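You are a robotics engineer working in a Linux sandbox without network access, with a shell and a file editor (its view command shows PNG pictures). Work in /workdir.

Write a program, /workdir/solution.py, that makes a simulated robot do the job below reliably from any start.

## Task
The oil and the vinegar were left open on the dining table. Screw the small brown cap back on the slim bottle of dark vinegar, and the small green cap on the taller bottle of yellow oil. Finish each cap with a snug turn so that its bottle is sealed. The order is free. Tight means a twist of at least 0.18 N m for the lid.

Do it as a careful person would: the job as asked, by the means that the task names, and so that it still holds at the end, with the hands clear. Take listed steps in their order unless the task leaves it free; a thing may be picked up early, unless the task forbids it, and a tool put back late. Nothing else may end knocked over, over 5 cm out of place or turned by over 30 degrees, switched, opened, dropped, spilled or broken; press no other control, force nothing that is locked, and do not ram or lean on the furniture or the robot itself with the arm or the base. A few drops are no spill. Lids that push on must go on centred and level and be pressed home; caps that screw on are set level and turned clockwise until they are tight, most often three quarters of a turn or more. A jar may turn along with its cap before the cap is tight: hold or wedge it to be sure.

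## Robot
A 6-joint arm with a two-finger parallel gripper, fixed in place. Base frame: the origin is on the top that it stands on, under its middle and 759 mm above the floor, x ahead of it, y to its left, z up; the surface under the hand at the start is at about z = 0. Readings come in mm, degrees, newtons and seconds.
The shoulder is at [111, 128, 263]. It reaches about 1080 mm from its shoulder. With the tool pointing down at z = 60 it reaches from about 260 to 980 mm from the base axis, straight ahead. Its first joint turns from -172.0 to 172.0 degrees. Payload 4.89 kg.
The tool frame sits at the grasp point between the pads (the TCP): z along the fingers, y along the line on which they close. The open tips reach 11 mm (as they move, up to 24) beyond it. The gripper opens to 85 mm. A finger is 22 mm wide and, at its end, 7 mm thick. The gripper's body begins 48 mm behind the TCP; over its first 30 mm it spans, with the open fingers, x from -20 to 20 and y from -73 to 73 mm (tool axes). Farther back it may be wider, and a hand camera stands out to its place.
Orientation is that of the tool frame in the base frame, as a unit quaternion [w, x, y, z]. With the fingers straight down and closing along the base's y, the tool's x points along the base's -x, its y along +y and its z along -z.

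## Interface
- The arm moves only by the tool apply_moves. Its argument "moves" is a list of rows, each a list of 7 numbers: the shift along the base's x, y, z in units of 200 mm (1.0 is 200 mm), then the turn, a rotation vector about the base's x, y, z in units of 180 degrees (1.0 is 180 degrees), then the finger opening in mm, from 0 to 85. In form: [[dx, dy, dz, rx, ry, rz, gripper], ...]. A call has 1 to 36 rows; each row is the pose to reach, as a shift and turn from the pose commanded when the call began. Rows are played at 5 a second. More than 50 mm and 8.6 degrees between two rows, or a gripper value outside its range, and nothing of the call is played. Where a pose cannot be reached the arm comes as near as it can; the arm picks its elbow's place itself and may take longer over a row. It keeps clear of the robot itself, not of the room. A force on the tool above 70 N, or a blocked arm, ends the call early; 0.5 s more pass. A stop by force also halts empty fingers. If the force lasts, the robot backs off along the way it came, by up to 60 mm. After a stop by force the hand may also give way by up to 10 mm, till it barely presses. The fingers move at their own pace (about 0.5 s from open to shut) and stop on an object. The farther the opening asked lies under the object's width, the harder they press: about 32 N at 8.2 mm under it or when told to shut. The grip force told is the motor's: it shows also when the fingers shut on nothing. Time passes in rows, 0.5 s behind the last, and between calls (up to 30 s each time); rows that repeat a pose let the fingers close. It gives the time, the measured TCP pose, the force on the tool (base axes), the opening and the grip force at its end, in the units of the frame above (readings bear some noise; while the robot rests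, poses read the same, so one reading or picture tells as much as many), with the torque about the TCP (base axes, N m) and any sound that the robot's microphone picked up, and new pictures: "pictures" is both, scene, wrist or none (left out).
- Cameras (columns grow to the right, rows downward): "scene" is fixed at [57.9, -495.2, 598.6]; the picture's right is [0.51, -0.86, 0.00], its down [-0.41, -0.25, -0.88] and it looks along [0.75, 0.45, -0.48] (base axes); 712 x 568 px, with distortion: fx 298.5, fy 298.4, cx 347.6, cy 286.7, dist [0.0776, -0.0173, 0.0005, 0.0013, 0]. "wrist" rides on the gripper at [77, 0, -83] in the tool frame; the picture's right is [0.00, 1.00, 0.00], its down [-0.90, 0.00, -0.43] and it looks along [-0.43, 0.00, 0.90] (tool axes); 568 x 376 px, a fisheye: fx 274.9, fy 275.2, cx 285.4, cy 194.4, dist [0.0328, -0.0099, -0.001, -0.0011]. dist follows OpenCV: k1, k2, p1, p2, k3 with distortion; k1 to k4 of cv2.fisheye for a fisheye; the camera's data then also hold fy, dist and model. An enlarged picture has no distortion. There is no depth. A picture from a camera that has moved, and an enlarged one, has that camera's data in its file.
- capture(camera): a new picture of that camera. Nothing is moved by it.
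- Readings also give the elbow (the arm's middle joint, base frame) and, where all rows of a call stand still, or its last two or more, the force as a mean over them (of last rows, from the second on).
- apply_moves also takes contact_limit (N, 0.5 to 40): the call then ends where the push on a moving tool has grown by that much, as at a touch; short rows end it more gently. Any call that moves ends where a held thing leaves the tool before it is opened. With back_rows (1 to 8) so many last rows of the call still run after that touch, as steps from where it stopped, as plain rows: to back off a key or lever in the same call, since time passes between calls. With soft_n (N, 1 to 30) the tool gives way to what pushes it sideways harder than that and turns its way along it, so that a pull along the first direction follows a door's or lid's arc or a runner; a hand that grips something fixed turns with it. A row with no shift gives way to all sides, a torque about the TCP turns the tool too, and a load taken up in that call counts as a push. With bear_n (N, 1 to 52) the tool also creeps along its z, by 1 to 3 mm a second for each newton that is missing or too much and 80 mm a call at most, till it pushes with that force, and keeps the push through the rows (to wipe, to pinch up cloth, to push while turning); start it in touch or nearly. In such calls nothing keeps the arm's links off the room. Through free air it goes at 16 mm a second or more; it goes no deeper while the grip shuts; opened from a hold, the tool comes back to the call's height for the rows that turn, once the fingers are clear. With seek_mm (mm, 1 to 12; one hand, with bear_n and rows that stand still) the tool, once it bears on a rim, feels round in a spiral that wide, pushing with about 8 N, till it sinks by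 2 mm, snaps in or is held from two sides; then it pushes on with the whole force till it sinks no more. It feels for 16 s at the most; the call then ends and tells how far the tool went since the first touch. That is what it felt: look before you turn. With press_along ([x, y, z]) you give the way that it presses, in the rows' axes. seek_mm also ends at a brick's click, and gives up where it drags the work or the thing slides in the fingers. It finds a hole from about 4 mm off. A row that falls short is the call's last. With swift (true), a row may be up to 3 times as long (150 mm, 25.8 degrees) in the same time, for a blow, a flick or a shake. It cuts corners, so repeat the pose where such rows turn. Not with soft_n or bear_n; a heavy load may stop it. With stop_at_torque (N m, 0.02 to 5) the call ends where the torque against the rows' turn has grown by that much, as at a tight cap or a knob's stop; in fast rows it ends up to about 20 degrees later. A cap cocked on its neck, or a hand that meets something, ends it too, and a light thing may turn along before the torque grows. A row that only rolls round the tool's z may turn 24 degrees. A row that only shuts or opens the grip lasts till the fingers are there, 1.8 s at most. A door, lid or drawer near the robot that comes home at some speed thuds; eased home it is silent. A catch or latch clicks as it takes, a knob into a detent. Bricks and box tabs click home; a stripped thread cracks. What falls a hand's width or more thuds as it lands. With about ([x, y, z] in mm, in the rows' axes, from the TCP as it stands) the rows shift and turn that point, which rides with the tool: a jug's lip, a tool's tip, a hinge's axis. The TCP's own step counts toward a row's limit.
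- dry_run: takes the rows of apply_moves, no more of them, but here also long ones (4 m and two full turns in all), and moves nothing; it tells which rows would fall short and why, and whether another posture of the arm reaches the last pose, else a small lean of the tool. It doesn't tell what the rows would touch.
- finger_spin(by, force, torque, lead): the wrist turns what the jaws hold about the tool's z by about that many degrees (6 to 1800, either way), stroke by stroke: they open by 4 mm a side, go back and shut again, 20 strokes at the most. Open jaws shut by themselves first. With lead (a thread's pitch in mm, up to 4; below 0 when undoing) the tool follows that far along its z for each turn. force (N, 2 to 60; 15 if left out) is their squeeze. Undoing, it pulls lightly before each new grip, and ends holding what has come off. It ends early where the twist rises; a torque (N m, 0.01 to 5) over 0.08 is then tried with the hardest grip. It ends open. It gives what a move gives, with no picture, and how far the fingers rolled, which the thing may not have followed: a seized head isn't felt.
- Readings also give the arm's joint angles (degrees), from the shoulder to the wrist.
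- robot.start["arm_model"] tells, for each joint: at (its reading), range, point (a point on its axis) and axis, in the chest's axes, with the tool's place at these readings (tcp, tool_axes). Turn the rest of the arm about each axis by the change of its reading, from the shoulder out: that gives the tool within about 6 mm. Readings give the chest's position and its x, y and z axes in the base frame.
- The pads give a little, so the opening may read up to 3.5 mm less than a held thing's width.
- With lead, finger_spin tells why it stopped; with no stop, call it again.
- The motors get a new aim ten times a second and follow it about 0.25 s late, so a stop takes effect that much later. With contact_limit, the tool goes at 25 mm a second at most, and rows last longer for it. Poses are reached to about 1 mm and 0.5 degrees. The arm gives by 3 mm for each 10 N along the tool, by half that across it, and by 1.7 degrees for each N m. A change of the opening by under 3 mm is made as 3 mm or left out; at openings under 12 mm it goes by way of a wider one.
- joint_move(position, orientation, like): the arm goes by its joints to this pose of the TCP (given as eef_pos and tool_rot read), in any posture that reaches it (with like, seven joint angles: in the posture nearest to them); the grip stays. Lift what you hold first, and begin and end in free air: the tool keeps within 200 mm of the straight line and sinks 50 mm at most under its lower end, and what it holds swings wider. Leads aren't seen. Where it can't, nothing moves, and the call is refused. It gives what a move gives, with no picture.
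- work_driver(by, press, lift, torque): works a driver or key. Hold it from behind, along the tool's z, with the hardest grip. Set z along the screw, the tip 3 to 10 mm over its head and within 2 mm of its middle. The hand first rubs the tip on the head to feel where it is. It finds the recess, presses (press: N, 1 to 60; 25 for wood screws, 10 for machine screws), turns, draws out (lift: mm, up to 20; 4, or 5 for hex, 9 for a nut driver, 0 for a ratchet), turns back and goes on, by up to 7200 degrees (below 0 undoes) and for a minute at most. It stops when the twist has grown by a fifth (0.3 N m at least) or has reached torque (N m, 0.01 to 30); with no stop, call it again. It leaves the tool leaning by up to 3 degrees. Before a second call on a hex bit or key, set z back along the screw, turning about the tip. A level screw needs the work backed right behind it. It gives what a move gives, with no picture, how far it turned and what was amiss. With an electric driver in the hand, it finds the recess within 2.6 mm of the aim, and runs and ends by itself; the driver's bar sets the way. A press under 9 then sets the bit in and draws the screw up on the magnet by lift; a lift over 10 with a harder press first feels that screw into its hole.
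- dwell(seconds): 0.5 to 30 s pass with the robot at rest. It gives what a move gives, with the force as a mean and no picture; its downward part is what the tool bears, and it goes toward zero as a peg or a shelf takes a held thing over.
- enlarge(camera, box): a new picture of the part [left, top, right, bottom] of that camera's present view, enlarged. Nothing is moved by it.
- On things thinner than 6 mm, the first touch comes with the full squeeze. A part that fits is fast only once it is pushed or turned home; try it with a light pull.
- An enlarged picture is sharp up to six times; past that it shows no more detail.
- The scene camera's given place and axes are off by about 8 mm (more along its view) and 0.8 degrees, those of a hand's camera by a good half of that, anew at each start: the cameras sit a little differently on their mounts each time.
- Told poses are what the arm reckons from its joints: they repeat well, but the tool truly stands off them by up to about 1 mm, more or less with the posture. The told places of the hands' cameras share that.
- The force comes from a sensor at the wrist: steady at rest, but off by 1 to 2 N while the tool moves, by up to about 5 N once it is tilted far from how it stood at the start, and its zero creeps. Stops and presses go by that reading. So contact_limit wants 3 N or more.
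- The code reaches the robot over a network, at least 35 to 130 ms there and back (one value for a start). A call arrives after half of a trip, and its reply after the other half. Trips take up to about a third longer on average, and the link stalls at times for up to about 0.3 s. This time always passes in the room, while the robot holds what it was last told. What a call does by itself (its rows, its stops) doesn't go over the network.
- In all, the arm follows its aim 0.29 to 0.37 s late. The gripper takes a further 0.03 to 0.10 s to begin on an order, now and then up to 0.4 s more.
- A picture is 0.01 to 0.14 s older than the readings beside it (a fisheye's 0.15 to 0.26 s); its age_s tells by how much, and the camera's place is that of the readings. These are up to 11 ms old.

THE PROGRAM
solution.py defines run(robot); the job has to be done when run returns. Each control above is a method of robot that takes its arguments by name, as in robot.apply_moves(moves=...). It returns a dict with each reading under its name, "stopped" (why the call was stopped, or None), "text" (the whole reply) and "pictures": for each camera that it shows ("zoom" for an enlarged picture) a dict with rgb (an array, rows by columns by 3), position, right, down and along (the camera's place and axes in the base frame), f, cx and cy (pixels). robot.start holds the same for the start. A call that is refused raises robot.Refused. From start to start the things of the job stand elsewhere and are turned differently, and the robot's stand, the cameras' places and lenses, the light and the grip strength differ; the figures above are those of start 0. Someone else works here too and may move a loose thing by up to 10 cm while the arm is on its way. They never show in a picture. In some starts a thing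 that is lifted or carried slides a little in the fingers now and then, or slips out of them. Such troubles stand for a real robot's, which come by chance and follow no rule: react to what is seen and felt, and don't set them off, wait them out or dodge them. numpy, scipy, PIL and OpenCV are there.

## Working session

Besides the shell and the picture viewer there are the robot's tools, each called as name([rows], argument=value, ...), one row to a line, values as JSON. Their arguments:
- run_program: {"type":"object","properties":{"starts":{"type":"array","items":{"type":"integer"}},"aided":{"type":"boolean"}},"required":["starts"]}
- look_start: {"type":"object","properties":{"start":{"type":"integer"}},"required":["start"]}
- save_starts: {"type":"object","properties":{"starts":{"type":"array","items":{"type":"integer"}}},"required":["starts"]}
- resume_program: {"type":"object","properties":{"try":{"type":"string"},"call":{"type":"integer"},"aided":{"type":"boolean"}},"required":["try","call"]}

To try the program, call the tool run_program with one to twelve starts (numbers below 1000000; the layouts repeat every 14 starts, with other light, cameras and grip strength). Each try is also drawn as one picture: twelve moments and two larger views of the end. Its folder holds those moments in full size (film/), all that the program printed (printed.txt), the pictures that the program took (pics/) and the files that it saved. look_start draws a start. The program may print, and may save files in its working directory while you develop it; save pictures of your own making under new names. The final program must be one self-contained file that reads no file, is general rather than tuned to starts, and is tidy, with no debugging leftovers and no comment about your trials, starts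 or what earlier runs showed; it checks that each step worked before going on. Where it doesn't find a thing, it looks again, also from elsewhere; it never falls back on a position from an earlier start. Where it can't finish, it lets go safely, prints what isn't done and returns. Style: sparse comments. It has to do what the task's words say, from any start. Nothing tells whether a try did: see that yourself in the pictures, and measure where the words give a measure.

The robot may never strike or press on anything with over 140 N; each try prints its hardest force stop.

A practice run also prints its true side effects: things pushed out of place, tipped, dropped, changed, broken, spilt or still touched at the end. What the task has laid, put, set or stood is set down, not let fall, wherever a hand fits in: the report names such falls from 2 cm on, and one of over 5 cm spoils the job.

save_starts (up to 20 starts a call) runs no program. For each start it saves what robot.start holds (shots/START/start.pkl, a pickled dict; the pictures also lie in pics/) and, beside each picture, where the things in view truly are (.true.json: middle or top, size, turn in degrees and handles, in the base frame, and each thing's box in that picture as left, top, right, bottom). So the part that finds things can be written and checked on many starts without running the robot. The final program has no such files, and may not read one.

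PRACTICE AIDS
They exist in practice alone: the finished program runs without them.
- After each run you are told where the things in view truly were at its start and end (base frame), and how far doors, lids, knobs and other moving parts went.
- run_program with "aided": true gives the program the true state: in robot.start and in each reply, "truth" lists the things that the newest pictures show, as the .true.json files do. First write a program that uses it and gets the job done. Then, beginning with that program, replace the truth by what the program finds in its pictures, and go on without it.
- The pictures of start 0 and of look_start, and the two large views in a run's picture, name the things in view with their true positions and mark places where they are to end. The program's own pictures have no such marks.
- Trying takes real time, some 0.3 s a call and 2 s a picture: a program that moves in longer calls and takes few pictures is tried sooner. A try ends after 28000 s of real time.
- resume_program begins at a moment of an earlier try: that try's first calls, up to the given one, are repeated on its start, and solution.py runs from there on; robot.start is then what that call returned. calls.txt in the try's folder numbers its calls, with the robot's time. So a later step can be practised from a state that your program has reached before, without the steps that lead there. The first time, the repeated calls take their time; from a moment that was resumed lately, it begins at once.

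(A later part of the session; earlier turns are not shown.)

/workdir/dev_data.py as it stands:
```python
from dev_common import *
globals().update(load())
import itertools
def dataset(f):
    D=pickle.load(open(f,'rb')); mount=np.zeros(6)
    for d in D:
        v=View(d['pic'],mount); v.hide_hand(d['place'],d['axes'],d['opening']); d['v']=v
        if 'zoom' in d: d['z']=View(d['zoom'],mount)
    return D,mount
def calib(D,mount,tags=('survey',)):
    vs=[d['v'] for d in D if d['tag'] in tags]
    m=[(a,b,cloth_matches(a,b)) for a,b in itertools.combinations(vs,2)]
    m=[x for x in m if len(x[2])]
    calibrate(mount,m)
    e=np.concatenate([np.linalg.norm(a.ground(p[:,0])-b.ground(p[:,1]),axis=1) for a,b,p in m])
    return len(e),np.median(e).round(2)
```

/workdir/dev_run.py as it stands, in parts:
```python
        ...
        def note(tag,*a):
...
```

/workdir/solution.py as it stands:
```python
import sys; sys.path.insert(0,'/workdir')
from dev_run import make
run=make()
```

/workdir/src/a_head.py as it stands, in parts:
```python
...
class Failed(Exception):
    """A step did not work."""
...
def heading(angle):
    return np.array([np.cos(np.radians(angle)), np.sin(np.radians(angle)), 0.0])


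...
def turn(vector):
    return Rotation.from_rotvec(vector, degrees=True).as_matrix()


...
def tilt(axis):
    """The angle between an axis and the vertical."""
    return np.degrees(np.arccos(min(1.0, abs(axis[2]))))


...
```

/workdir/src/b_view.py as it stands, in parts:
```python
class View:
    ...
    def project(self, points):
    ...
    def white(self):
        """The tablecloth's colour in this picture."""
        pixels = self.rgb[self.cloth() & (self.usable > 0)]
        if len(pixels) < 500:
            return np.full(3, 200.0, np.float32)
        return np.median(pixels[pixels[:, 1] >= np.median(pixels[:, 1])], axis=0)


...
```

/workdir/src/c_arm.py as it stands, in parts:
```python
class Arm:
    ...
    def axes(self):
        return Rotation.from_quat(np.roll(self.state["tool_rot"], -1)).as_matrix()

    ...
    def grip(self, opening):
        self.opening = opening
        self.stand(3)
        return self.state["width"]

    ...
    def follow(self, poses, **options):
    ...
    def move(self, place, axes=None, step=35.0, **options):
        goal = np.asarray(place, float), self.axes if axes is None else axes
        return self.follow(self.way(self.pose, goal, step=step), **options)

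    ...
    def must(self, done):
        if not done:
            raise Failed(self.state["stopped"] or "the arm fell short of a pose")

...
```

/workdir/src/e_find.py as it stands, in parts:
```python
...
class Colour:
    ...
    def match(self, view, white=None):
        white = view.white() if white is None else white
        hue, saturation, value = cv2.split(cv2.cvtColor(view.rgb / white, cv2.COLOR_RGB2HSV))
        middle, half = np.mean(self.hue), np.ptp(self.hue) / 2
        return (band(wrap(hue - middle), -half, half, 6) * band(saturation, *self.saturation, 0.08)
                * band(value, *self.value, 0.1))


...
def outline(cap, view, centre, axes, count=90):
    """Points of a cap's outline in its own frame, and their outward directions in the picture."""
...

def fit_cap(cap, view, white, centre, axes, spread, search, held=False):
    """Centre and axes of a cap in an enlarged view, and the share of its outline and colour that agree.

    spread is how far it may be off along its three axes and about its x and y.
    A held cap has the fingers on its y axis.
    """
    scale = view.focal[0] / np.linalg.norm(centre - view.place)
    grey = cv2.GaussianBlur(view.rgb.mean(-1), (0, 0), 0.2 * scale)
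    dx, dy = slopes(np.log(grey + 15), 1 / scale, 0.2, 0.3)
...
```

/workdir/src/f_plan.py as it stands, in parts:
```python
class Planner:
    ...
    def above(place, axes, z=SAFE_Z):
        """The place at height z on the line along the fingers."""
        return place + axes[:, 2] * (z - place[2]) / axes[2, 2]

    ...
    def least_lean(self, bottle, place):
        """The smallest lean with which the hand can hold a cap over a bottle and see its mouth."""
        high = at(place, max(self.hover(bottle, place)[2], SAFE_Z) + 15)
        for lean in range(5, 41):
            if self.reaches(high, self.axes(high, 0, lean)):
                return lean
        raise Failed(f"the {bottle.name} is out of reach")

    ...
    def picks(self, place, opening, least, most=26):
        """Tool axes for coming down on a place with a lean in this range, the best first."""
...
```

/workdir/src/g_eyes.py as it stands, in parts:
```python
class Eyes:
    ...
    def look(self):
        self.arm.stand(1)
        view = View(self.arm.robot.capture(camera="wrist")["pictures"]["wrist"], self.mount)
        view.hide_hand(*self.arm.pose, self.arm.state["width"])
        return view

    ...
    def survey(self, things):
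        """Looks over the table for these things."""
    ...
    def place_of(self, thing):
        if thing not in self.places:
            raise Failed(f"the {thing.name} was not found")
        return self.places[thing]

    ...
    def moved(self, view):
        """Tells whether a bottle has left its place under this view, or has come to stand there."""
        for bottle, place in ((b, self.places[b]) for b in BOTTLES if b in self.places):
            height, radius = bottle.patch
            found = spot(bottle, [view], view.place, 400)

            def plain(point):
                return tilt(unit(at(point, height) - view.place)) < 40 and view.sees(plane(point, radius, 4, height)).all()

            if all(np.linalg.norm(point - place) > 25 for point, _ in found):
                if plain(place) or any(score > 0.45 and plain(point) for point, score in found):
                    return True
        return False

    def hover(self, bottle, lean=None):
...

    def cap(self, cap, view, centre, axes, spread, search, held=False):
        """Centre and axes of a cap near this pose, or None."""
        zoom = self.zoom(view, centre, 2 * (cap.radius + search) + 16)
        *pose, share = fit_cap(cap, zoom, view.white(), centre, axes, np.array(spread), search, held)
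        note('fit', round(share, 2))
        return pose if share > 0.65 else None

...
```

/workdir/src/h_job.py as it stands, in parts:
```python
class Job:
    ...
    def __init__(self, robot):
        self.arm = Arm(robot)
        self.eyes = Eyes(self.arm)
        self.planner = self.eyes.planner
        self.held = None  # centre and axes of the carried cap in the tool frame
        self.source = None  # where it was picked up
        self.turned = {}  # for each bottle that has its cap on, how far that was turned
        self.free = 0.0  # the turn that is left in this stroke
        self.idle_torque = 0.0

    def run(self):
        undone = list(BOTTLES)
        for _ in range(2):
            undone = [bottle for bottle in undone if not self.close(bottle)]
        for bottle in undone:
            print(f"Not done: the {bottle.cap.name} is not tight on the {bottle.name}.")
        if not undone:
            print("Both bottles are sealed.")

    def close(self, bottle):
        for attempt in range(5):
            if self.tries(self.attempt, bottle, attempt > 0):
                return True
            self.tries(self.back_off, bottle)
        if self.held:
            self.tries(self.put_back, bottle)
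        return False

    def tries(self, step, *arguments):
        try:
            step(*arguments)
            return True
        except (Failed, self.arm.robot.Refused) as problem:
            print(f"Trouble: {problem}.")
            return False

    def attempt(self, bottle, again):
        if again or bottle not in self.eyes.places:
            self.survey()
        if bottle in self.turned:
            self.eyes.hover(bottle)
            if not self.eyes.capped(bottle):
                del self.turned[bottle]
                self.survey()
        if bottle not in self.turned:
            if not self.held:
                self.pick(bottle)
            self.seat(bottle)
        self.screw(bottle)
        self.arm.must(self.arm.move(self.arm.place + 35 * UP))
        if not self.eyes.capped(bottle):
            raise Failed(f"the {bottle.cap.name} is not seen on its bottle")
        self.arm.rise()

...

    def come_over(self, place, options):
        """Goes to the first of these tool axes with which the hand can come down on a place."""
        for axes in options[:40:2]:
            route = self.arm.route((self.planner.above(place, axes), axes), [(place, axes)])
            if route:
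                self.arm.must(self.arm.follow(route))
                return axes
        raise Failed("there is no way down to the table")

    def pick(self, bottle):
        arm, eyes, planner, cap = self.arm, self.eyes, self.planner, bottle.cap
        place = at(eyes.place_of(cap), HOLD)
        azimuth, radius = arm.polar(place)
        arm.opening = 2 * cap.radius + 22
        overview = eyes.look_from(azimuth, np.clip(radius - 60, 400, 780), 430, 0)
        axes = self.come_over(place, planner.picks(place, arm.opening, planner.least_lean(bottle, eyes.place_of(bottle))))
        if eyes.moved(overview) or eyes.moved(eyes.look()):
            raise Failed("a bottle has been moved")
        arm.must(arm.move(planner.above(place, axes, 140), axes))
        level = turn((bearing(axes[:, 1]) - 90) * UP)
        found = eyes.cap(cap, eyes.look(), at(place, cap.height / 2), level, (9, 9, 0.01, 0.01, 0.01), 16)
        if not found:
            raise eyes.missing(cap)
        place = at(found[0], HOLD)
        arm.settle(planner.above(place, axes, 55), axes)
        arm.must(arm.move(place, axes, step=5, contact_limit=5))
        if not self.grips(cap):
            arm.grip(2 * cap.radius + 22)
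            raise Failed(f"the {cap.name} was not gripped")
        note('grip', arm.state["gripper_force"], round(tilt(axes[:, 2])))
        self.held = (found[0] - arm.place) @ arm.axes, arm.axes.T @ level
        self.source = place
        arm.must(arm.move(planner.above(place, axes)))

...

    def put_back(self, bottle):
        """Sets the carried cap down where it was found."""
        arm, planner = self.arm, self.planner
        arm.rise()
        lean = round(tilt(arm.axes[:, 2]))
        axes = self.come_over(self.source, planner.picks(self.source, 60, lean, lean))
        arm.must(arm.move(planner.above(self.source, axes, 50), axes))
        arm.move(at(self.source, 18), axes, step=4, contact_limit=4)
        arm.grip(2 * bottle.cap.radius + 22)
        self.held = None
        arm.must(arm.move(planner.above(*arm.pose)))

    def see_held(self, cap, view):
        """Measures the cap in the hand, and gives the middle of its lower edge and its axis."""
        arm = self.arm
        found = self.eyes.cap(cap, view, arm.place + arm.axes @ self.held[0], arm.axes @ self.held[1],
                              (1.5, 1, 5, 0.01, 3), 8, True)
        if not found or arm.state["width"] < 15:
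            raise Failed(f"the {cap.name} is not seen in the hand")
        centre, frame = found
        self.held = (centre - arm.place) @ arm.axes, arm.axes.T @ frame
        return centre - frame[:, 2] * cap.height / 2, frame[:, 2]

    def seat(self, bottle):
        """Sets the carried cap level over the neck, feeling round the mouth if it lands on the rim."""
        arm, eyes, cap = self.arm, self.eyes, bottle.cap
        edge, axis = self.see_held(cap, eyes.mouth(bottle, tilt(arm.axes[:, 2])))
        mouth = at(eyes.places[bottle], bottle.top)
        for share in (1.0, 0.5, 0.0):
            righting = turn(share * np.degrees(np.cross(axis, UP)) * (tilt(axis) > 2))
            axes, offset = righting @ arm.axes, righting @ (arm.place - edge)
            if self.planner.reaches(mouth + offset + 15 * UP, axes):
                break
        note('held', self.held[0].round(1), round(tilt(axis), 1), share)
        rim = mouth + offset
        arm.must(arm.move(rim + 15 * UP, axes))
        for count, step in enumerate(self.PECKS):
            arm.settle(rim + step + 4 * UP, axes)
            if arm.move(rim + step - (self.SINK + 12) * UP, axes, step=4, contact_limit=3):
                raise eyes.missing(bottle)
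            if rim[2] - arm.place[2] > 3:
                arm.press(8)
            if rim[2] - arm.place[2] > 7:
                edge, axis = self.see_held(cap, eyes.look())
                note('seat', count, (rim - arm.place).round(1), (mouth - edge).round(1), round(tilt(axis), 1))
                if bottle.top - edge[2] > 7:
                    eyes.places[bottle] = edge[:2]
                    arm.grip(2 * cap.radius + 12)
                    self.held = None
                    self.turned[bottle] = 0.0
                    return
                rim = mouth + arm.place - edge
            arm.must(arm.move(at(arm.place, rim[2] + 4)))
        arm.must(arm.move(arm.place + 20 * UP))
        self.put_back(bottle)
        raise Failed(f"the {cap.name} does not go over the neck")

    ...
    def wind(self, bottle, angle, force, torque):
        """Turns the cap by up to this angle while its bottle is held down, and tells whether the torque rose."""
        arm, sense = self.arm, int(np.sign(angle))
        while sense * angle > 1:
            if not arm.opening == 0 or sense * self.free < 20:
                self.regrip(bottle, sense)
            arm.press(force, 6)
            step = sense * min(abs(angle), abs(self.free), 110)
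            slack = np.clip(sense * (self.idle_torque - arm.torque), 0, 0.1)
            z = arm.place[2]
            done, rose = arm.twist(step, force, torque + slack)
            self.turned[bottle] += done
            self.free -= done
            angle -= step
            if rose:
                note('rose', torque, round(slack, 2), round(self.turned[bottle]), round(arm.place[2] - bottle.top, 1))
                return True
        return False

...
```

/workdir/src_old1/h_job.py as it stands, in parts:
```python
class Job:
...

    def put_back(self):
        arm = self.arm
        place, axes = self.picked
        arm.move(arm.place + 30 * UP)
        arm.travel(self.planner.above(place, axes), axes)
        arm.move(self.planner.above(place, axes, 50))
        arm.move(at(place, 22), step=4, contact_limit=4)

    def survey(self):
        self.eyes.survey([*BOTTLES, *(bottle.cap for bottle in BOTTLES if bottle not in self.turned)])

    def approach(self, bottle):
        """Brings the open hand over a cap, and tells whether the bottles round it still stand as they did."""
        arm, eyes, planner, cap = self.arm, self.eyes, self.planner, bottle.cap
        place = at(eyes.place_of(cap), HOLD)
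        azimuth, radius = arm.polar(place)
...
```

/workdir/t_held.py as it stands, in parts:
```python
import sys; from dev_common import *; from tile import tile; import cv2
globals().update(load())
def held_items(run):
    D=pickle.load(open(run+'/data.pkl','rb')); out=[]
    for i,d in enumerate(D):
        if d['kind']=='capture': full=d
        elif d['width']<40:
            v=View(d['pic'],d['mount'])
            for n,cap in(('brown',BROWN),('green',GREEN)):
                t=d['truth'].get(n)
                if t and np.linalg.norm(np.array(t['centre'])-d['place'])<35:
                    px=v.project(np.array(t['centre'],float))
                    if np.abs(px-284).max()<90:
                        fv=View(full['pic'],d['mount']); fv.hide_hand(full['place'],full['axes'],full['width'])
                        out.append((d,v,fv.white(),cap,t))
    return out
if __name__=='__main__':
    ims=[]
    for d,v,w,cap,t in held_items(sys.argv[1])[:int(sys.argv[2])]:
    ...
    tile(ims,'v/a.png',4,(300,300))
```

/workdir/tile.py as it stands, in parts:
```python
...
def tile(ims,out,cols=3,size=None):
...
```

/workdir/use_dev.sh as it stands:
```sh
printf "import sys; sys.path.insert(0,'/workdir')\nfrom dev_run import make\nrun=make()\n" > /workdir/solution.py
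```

View /workdir/v/a.png

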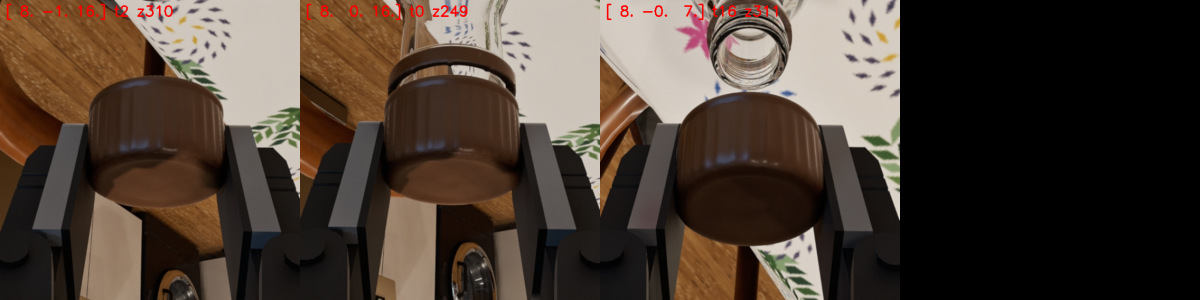

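```bash
cd /workdir && cat t_cap2.py | head -40; python - <<'EOF'
from t_held import *
for r in sorted(glob.glob('runs/019_*')+glob.glob('runs/02[01]_*')):
    try: it=held_items(r)
    except Exception as e: print(r,e); continue
    print(r,[(c.name[0],int(tilt(d['axes'][:,2])),t['tilt'],((np.array(t['centre'])-d['place'])@d['axes']).round(0)[[0,2]].tolist()) for d,v,w,c,t in it])
EOF
```

```text
from dev_data import *
import os
if not os.path.exists('cache15.pkl'):
    M={}
    for f in sorted(glob.glob('runs/015_start*/data.pkl')):
        D,mount=dataset(f); calib(D,mount); M[f]=mount
    pickle.dump(M,open('cache15.pkl','wb'))
M=pickle.load(open('cache15.pkl','rb')); E={}
for f,mount in M.items():
    D,m0=dataset(f); m0[:]=mount
    for d in D:
        tag=d['tag'].split()
        if len(tag)<2 or not d['zooms']: continue
        cap={'brown':BROWN,'green':GREEN}[tag[1]]; z=View(d['zooms'][0],mount); w=d['v'].white()
        t=d['truth'][tag[1]]; c=np.array(t['centre'],float)
        if tag[0] in('low','open'):
            m,A,q=fit_cap(cap,z,w,c+[3,-2,0],np.eye(3),np.array([9,9,.01,.01,.01]),12)
        elif tag[0] in('shut','up','hover'):
            if tag[0]=='shut':
                y=d['axes'][:,1]; y=unit(at(y,0)); A0=np.column_stack([np.cross(y,UP),y,UP])
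                G=(at(d['place'],9)-d['place'])@d['axes']; GA=d['axes'].T@A0
            m,A,q=fit_cap(cap,z,w,d['place']+d['axes']@G,d['axes']@GA,np.array([2,1,5,.01,3]),8,True)
        else: continue
        e=(m-c)@d['axes']; E.setdefault(tag[0],[]).append([*e,q,np.degrees(np.arccos(min(1,A[2,2])))-t['tilt']])
        if tag[0]=='hover':
            b=VINEGAR if cap is BROWN else OIL; tb=np.array(d['truth']['vinegar' if cap is BROWN else 'oil']['centre'][:2])
            xy,s,_=find_mouth(b,View(d['zooms'][1],mount),w,tb+[3,4]); em=at(xy-tb,0)@d['axes']
            E.setdefault('mouth',[]).append([*em,s[0],0]); E.setdefault('diff',[]).append([*(at(m-c,0)@d['axes']-em),0,0])
for k,v in E.items(): print(k,np.mean(v,0).round(2),np.std(v,0).round(2),np.min(v,0)[3].round(2))
runs/019_start28 [('b', 4, 1, [1.0, 20.0]), ('g', 6, 1, [1.0, 18.0])]
runs/019_start29 [('b', 24, 3, [8.0, 16.0]), ('g', 5, 0, [1.0, 17.0])]
runs/019_start30 [('b', 5, 0, [1.0, 19.0]), ('g', 4, 0, [2.0, 18.0])]
runs/019_start31 [('b', 4, 0, [2.0, 18.0]), ('g', 5, 1, [2.0, 18.0])]
runs/020_start37 [('g', 15, 0, [4.0, 19.0]), ('g', 14, 6, [3.0, 19.0]), ('g', 15, 9, [4.0, 19.0]), ('g', 15, 13, [5.0, 19.0]), ('g', 15, 19, [4.0, 19.0])]
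runs/021_start22 [('b', 10, 3, [3.0, 17.0]), ('b', 7, 0, [3.0, 17.0]), ('g', 5, 0, [1.0, 19.0]), ('g', 6, 0, [1.0, 18.0])]
runs/021_start29 [('b', 25, 2, [8.0, 16.0]), ('b', 28, 0, [8.0, 16.0]), ('b', 0, 16, [8.0, 7.0])]
runs/021_start32 [('b', 5, 1, [2.0, 17.0]), ('b', 5, 0, [1.0, 14.0]), ('g', 14, 1, [4.0, 18.0]), ('g', 17, 4, [4.0, 17.0])]
runs/021_start33 [('b', 5, 0, [1.0, 19.0]), ('b', 5, 0, [2.0, 18.0]), ('g', 18, 0, [4.0, 18.0]), ('g', 21, 0, [4.0, 18.0])]
```

```bash
cd /workdir && python - <<'EOF'
p='src/e_find.py'; s=open(p).read()
old=s[s.index('def fit_cap('):]
new='''def fit_cap(cap, view, white, centre, axes, spread, held=False):
    """Centre and axes of a cap in an enlarged view, and the share of its outline and colour that agree.

    spread is how far it is likely to be off along its three axes and about its y.
    A held cap has the fingers on its y axis.
    """
    scale = view.focal[0] / np.linalg.norm(centre - view.place)
    logs = np.log(cv2.GaussianBlur(view.rgb, (0, 0), 0.2 * scale) + 15)
    dy, dx = np.gradient(logs, 1 / scale, axis=(0, 1))
    level = np.sqrt((dx ** 2 + dy ** 2).mean(-1, keepdims=True)) + 0.3
    features = np.dstack([dx / level, dy / level, cap.colour.match(view, white)]).astype(np.float32)

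    def read(pixels, normals):
        """How clear an edge is across these directions, darker sides counting less, and the cap's tint."""
        flat = pixels.astype(np.float32).reshape(len(pixels), -1, 2)
        values = np.dstack([cv2.remap(part, flat, None, cv2.INTER_LINEAR) for part in np.dsplit(features, [3, 6])])
        values = values.reshape(*pixels.shape[:-1], 7)
        rise = values[..., :3] * normals[..., :1] + values[..., 3:6] * normals[..., 1:]
        return np.sqrt((np.maximum(rise, -0.8 * rise) ** 2).mean(-1)), values[..., 6]

    def pose(values):
        return centre + axes @ values[:3], axes @ turn([0.0, values[3], 0.0])

    def drawn(values, points):
        middle, frame = pose(values)
        return view.project(middle + points @ frame.T)

    def visible(values):
        points, normals = outline(cap, view, *pose(values))
        keep = np.abs(points[:, 1]) < (0.9 if held else 2) * cap.radius
        return points[keep], normals[keep]

    ticks = [step * np.arange(-int(2 * s / step), int(2 * s / step) + 1) for s, step in zip(spread, (0.7, 0.7, 1, 4))]
    shifts = np.stack(np.meshgrid(*ticks[:3]), -1).reshape(-1, 3)
    best = -np.inf, None
    for angle in ticks[3]:
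        trials = np.column_stack([shifts, np.full(len(shifts), angle)])
        points, normals = visible(np.array([0, 0, 0, angle]))
        pixels = view.project(centre + (shifts[:, None] + points @ turn([0.0, angle, 0.0]).T) @ axes.T)
        score = (read(pixels, normals)[0].mean(1) + 0.5 * read(pixels - 2.5 * scale * normals, normals)[1].mean(1)
                 - 0.01 * ((trials / spread) ** 2).sum(1))
        best = max(best, (score.max(), tuple(trials[np.argmax(score)])))
    values = np.array(best[1])
    for width in (1.2, 0.8, 0.6):
        points, normals = visible(values)
        lines = drawn(values, points)[:, None] + scale * np.linspace(-width, width, 31)[:, None] * normals[:, None]
        edges = read(lines, normals[:, None])[0]
        found, clear = lines[np.arange(len(lines)), np.argmax(edges, axis=1)], edges.max(1) > 0.3

        def misfit(trial):
            gaps = ((drawn(trial, points) - found) * normals).sum(1) / scale
            return np.concatenate([gaps * clear / 0.25, 0.5 * trial / spread])

        fit = least_squares(misfit, values, loss="soft_l1")
        values, agree = fit.x, np.mean(clear & (np.abs(fit.fun[:-4]) < 2))
    inside = drawn(values, points) - 3 * scale * normals
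    return *pose(values), min(agree, 0.4 + read(inside[None], normals)[1].mean())
'''
s=s.replace(old,new)
open(p,'w').write(s)
EOF
cat > t_fit.py <<'EOF'
from t_held import *
import time
def nominal(d,lean):
    A=d['axes']; GA=turn([0,lean,0])@np.diag([-1,1,-1.]); G=-GA[:,2]*18.5
    return d['place']+A@G, A@GA
def draw(d,v,cap,m,A):
    im=np.ascontiguousarray(d['pic']['rgb'][...,::-1]); pts,_=outline(cap,v,m,A)
    for p in v.project(m+pts@A.T): cv2.circle(im,tuple(np.round(p).astype(int)),2,(0,255,255),-1)
    return im
if __name__=='__main__':
  ims=[]
  for r in sorted(sum((glob.glob('runs/%s_*'%k) for k in sys.argv[1:]),[])):
    leans={}
    for d,v,w,cap,t in held_items(r):
        lean=leans.setdefault(cap,tilt(d['axes'][:,2])); c,A=nominal(d,lean); t0=time.time()
        m,F,q=fit_cap(cap,v,w,c,A,np.array([2,.6,6,8]),True)
        e=(m-t['centre'])@d['axes']
        print(r[5:],cap.name[0],'lean',round(lean),'q',q.round(2),'err',e.round(1),'tilt',tilt(F[:,2]).round(1),t['tilt'],'z',round(d['place'][2]),round(time.time()-t0,2))
        if lean>12: ims.append(draw(d,v,cap,m,F)[70:500,70:500])
  tile(ims[:12],'v/a.png',4,(330,330))
EOF
python t_fit.py 019 020 021
```

```text
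019_start28 b lean 5 q 0.91 err [-0.2  0.9  1.1] tilt 0.7 1 z 311 0.21
019_start28 g lean 7 q 0.9 err [0.3 1.4 1. ] tilt 0.6 1 z 350 0.21
019_start29 b lean 25 q 0.93 err [0.6 0.3 0.3] tilt 4.7 3 z 311 0.21
019_start29 g lean 5 q 0.98 err [-0.1  0.8  1.5] tilt 0.5 0 z 351 0.21
019_start30 b lean 5 q 1.0 err [-0.5  1.2  0.4] tilt 0.9 0 z 310 0.19
019_start30 g lean 5 q 1.0 err [-0.3  1.3  0.5] tilt 0.8 0 z 350 0.2
019_start31 b lean 5 q 1.0 err [-1.4  1.3  1.4] tilt 0.1 0 z 310 0.2
019_start31 g lean 5 q 0.97 err [-0.9  1.2  1.4] tilt 0.8 1 z 350 0.21
020_start37 g lean 15 q 1.0 err [-1.2  1.   1.6] tilt 0.2 0 z 350 0.21
020_start37 g lean 15 q 0.98 err [-0.7  0.6  1.3] tilt 6.5 6 z 352 0.21
020_start37 g lean 15 q 1.0 err [-1.3  1.2  1.4] tilt 9.0 9 z 352 0.21
020_start37 g lean 15 q 1.0 err [-1.8  0.9  1.3] tilt 12.9 13 z 352 0.23
020_start37 g lean 15 q 0.98 err [-1.2  1.5  0.8] tilt 19.4 19 z 351 0.21
021_start22 b lean 10 q 1.0 err [0.2 0.5 1.8] tilt 2.7 3 z 310 0.21
021_start22 b lean 10 q 0.95 err [-0.3  0.7  2.4] tilt 0.5 0 z 248 0.2
021_start22 g lean 6 q 0.98 err [0.4 1.  1.5] tilt 0.4 0 z 350 0.21
021_start22 g lean 6 q 1.0 err [0.3 0.8 1.9] tilt 0.5 0 z 289 0.21
021_start29 b lean 25 q 0.96 err [-0.8  1.1  1.5] tilt 1.9 2 z 310 0.19
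021_start29 b lean 25 q 1.0 err [-0.6  0.3  1.5] tilt 0.5 0 z 249 0.19
021_start29 b lean 25 q 1.0 err [-0.8  0.5  1.2] tilt 17.2 16 z 311 0.2
021_start32 b lean 5 q 0.91 err [-1.1  1.1  1.4] tilt 1.0 1 z 310 0.19
021_start32 b lean 5 q 0.98 err [-1.   1.3  1.8] tilt 0.4 0 z 245 0.19
021_start32 g lean 14 q 0.89 err [-0.1  0.8  0.5] tilt 3.2 1 z 351 0.2
021_start32 g lean 14 q 0.78 err [ 2.1  0.5 -0.2] tilt 2.4 4 z 289 0.2
021_start33 b lean 5 q 1.0 err [-0.6  1.3  0.9] tilt 0.4 0 z 311 0.21
021_start33 b lean 5 q 1.0 err [-0.7  0.5  1.7] tilt 0.2 0 z 249 0.21
021_start33 g lean 18 q 0.91 err [ 0.8  0.4 -0. ] tilt 3.2 0 z 351 0.19
021_start33 g lean 18 q 0.79 err [0.5 0.6 3.1] tilt 4.4 0 z 289 0.21
```

View /workdir/v/a.png

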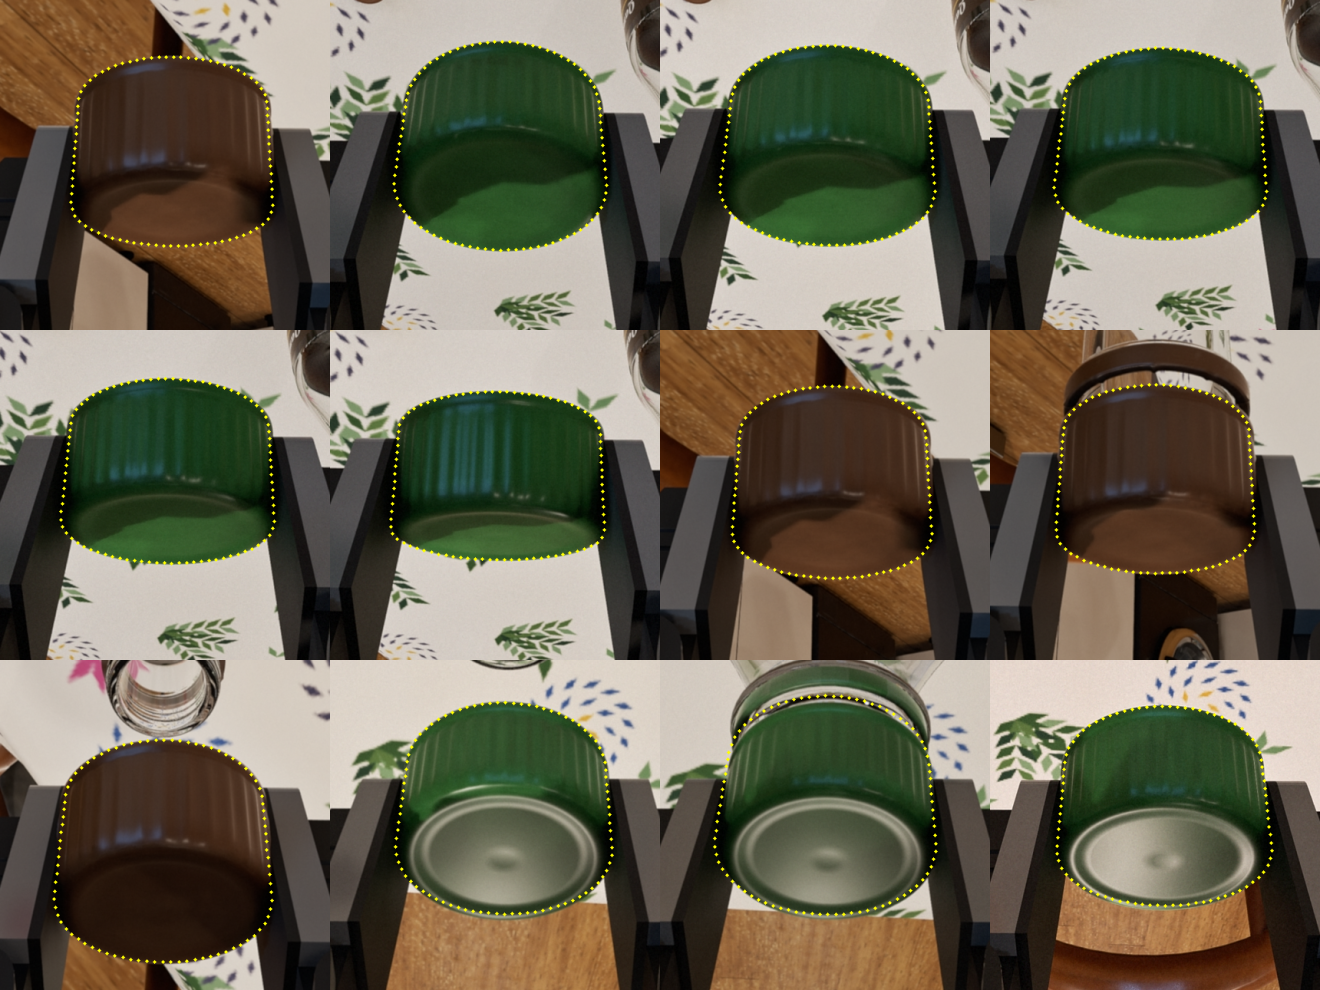

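```bash
cd /workdir && python - <<'EOF'
p='src/e_find.py'; s=open(p).read()
old=s[s.index('    logs = np.log(cv2.GaussianBlur(view.rgb'):s.index('    def pose(values):')]
new='''    logs = np.log(cv2.GaussianBlur(view.rgb, (0, 0), 0.2 * scale) + 15)
    shades = logs @ np.array([[0.33, 0.33, 0.33], [1.5, -1.5, 0], [0, 1, -1]], np.float32).T
    dy, dx = np.gradient(shades, 1 / scale, axis=(0, 1))
    tint = cap.colour.match(view, white)

    def read(image, pixels):
        flat = pixels.astype(np.float32).reshape(len(pixels), -1, 2)
        return cv2.remap(image, flat, None, cv2.INTER_LINEAR).reshape(pixels.shape[:-1] + image.shape[2:])

    def contrast(pixels, normals):
        """Change of brightness and colour along these directions; a darker outside counts less."""
        rise = read(dx, pixels) * normals[..., :1] + read(dy, pixels) * normals[..., 1:]
        rise[..., 0] = np.maximum(rise[..., 0], -0.5 * rise[..., 0])
        return np.linalg.norm(rise, axis=-1)

'''
s=s.replace(old,new)
s=s.replace('''        score = (read(pixels, normals)[0].mean(1) + 0.5 * read(pixels - 2.5 * scale * normals, normals)[1].mean(1)
                 - 0.01 * ((trials / spread) ** 2).sum(1))''','''        edges = contrast(pixels, normals)
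        score = (edges / (edges + 0.5) + 0.5 * read(tint, pixels - 2.5 * scale * normals)).mean(1)
        score -= 0.01 * ((trials / spread) ** 2).sum(1)''')
s=s.replace('''        edges = read(lines, normals[:, None])[0]
        found, clear = lines[np.arange(len(lines)), np.argmax(edges, axis=1)], edges.max(1) > 0.3
''','''        edges = contrast(lines, normals[:, None])
        found, clear = lines[np.arange(len(lines)), np.argmax(edges, axis=1)], edges.max(1) > 0.25
''')
s=s.replace("read(inside[None], normals)[1].mean())","read(tint, inside).mean())")
open(p,'w').write(s)
EOF
python t_fit.py 019 020 021 | cut -c10-
```

```text
28 b lean 5 q 0.91 err [-0.3  0.9  1.2] tilt 0.9 1 z 311 0.1
28 g lean 7 q 0.89 err [0.2 1.4 1.2] tilt 0.5 1 z 350 0.09
29 b lean 25 q 0.96 err [0.6 0.2 0.2] tilt 4.0 3 z 311 0.09
29 g lean 5 q 0.97 err [-0.1  0.7  1.4] tilt 0.3 0 z 351 0.1
30 b lean 5 q 1.0 err [-0.6  1.2  0.5] tilt 0.9 0 z 310 0.1
30 g lean 5 q 1.0 err [-0.4  1.3  0.7] tilt 0.6 0 z 350 0.09
31 b lean 5 q 1.0 err [-1.4  1.3  1.3] tilt 0.2 0 z 310 0.09
31 g lean 5 q 0.97 err [-1.   1.2  1.5] tilt 0.7 1 z 350 0.1
37 g lean 15 q 1.0 err [-1.4  1.1  1.8] tilt 0.1 0 z 350 0.09
37 g lean 15 q 1.0 err [-0.8  0.6  1.4] tilt 6.6 6 z 352 0.09
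37 g lean 15 q 1.0 err [-1.4  1.1  1.5] tilt 9.3 9 z 352 0.09
37 g lean 15 q 1.0 err [-1.8  0.9  1.4] tilt 13.0 13 z 352 0.09
37 g lean 15 q 0.98 err [-1.3  1.5  0.9] tilt 19.5 19 z 351 0.09
22 b lean 10 q 1.0 err [0.2 0.5 1.8] tilt 2.8 3 z 310 0.09
22 b lean 10 q 0.93 err [1.  0.7 0.8] tilt 1.7 0 z 248 0.1
22 g lean 6 q 0.98 err [0.3 1.  1.6] tilt 0.4 0 z 350 0.09
22 g lean 6 q 1.0 err [0.2 0.9 2. ] tilt 0.3 0 z 289 0.09
29 b lean 25 q 0.95 err [-1.   1.2  1.7] tilt 0.8 2 z 310 0.08
29 b lean 25 q 0.93 err [-0.2  0.3  0.8] tilt 0.1 0 z 249 0.08
29 b lean 25 q 1.0 err [-0.9  0.5  1.3] tilt 17.1 16 z 311 0.09
32 b lean 5 q 0.93 err [-1.2  1.1  1.6] tilt 0.4 1 z 310 0.09
32 b lean 5 q 0.86 err [0.7 1.4 0.2] tilt 2.0 0 z 245 0.09
32 g lean 14 q 0.89 err [-0.1  0.8  0.3] tilt 3.1 1 z 351 0.1
32 g lean 14 q 0.89 err [0.4 0.9 1.1] tilt 0.2 4 z 289 0.09
33 b lean 5 q 1.0 err [-0.6  1.3  1. ] tilt 0.4 0 z 311 0.09
33 b lean 5 q 0.79 err [0.8 0.5 0.2] tilt 0.6 0 z 249 0.09
33 g lean 18 q 0.9 err [0.7 0.4 0. ] tilt 2.9 0 z 351 0.09
33 g lean 18 q 0.91 err [0.6 1.1 0.9] tilt 1.1 0 z 289 0.09
```

```bash
cd /workdir && python - <<'EOF'
p='src/g_eyes.py'; s=open(p).read()
old=s[s.index('    def cap(self'):]
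new='''    def cap(self, cap, view, centre, axes, spread, held=False):
        """Centre and axes of a cap near this pose, or None."""
        zoom = self.zoom(view, centre, 2 * cap.radius + 4 * max(spread[:3]) + 14)
        *pose, share = fit_cap(cap, zoom, view.white(), centre, axes, np.array(spread), held)
        note('fit', round(share, 2))
        return pose if share > 0.65 else None

    def capped(self, bottle):
        """Tells whether a bottle under the hand has its cap on, and notes its place."""
        centre = at(self.place_of(bottle), bottle.top - 4)
        found = self.cap(bottle.cap, self.look(), centre, np.eye(3), (8, 8, 0.4, 0.01))
        note('capped', found and (found[0] - centre).round(1))
        if found:
            self.places[bottle] = found[0][:2]
        return bool(found)
'''
s=s.replace(old,new)
open(p,'w').write(s)

p='src/h_job.py'; s=open(p).read()
s=s.replace('''        self.source = None  # where it was picked up
''','''        self.source = None  # that cap, and the place and lean with which it was picked up
''')
s=s.replace('''        for bottle in undone:
            print(f"Not done''','''        if self.held:
            self.tries(self.put_back)
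        for bottle in undone:
            print(f"Not done''')
s=s.replace('''        if self.held:
            self.tries(self.put_back, bottle)
        return False
''','''        return False
''')
s=s.replace('''        if again or bottle not in self.eyes.places:
            self.survey()
''','''        if again or bottle not in self.eyes.places:
            self.survey()
        if self.held:
            self.put_back()
''')
s=s.replace('''            if not self.held:
                self.pick(bottle)
            self.seat(bottle)''','''            self.pick(bottle)
            self.seat(bottle)''')
old=s[s.index('    def come_over('):s.index('    def pick(')]
new='''    def come_over(self, places, least, most):
        """Goes over the first of these places on which the hand can come down with a lean in this range."""
        arm, planner = self.arm, self.planner
        for place in places:
            for axes in planner.picks(place, arm.opening or arm.state["width"] + 12, least, most)[:40:2]:
                route = arm.route((planner.above(place, axes), axes), [(place, axes)])
                if route:
                    arm.must(arm.follow(route))
                    return place, axes
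        raise Failed("there is no way down to the table")

'''
s=s.replace(old,new)
s=s.replace('''        axes = self.come_over(place, planner.picks(place, arm.opening, planner.least_lean(bottle, eyes.place_of(bottle))))
''','''        place, axes = self.come_over([place], planner.least_lean(bottle, eyes.place_of(bottle)), 26)
''')
s=s.replace("level, (9, 9, 0.01, 0.01, 0.01), 16)","level, (8, 8, 0.01, 0.01))")
s=s.replace("        self.source = place\n","        self.source = cap, place, round(tilt(axes[:, 2]))\n")
old=s[s.index('    def put_back('):s.index('    def see_held(')]
new='''    def put_back(self):
        """Sets the carried cap down where it was found, or as near to it as the bottles allow."""
        arm, planner = self.arm, self.planner
        cap, source, lean = self.source
        arm.rise()
        places = [source] + [source + gap * heading(angle) for gap in (25, 60) for angle in range(0, 360, 60)]
        place, axes = self.come_over(places, lean, lean)
        arm.must(arm.move(planner.above(place, axes, 50), axes))
        arm.move(at(place, 18), axes, step=4, contact_limit=4)
        arm.grip(2 * cap.radius + 12)
        self.held = None
        self.eyes.places[cap] = place[:2]
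        arm.must(arm.move(planner.above(*arm.pose)))

'''
s=s.replace(old,new)
s=s.replace('''arm.axes @ self.held[1],
                              (1.5, 1, 5, 0.01, 3), 8, True)''','''arm.axes @ self.held[1],
                              (2, 0.6, 6, 8), held=True)''')
s=s.replace("(tilt(axis) > 2))","(tilt(axis) > 4))")
s=s.replace("eyes.places[bottle] = edge[:2]","eyes.places[bottle] = (edge - arm.axes[:, 1] * self.held[0][1])[:2]")
s=s.replace('''        arm.must(arm.move(arm.place + 20 * UP))
        self.put_back(bottle)
''','')
s=s.replace("if not arm.opening == 0 or sense","if arm.opening or sense")
s=s.replace("            z = arm.place[2]\n","")
open(p,'w').write(s)
EOF
cat > build.py <<'EOF'
import glob,re
s=''.join(open(f).read() for f in sorted(glob.glob('/workdir/src/*.py')))
s=''.join(l for l in s.splitlines(True) if not l.strip().startswith('note('))
compile(s,'solution.py','exec'); open('/workdir/solution.py','w').write(s); print(len(s.splitlines()),'lines; longest',max(map(len,s.splitlines())))
EOF
sh use_dev.sh
```

```text
(no output)
```

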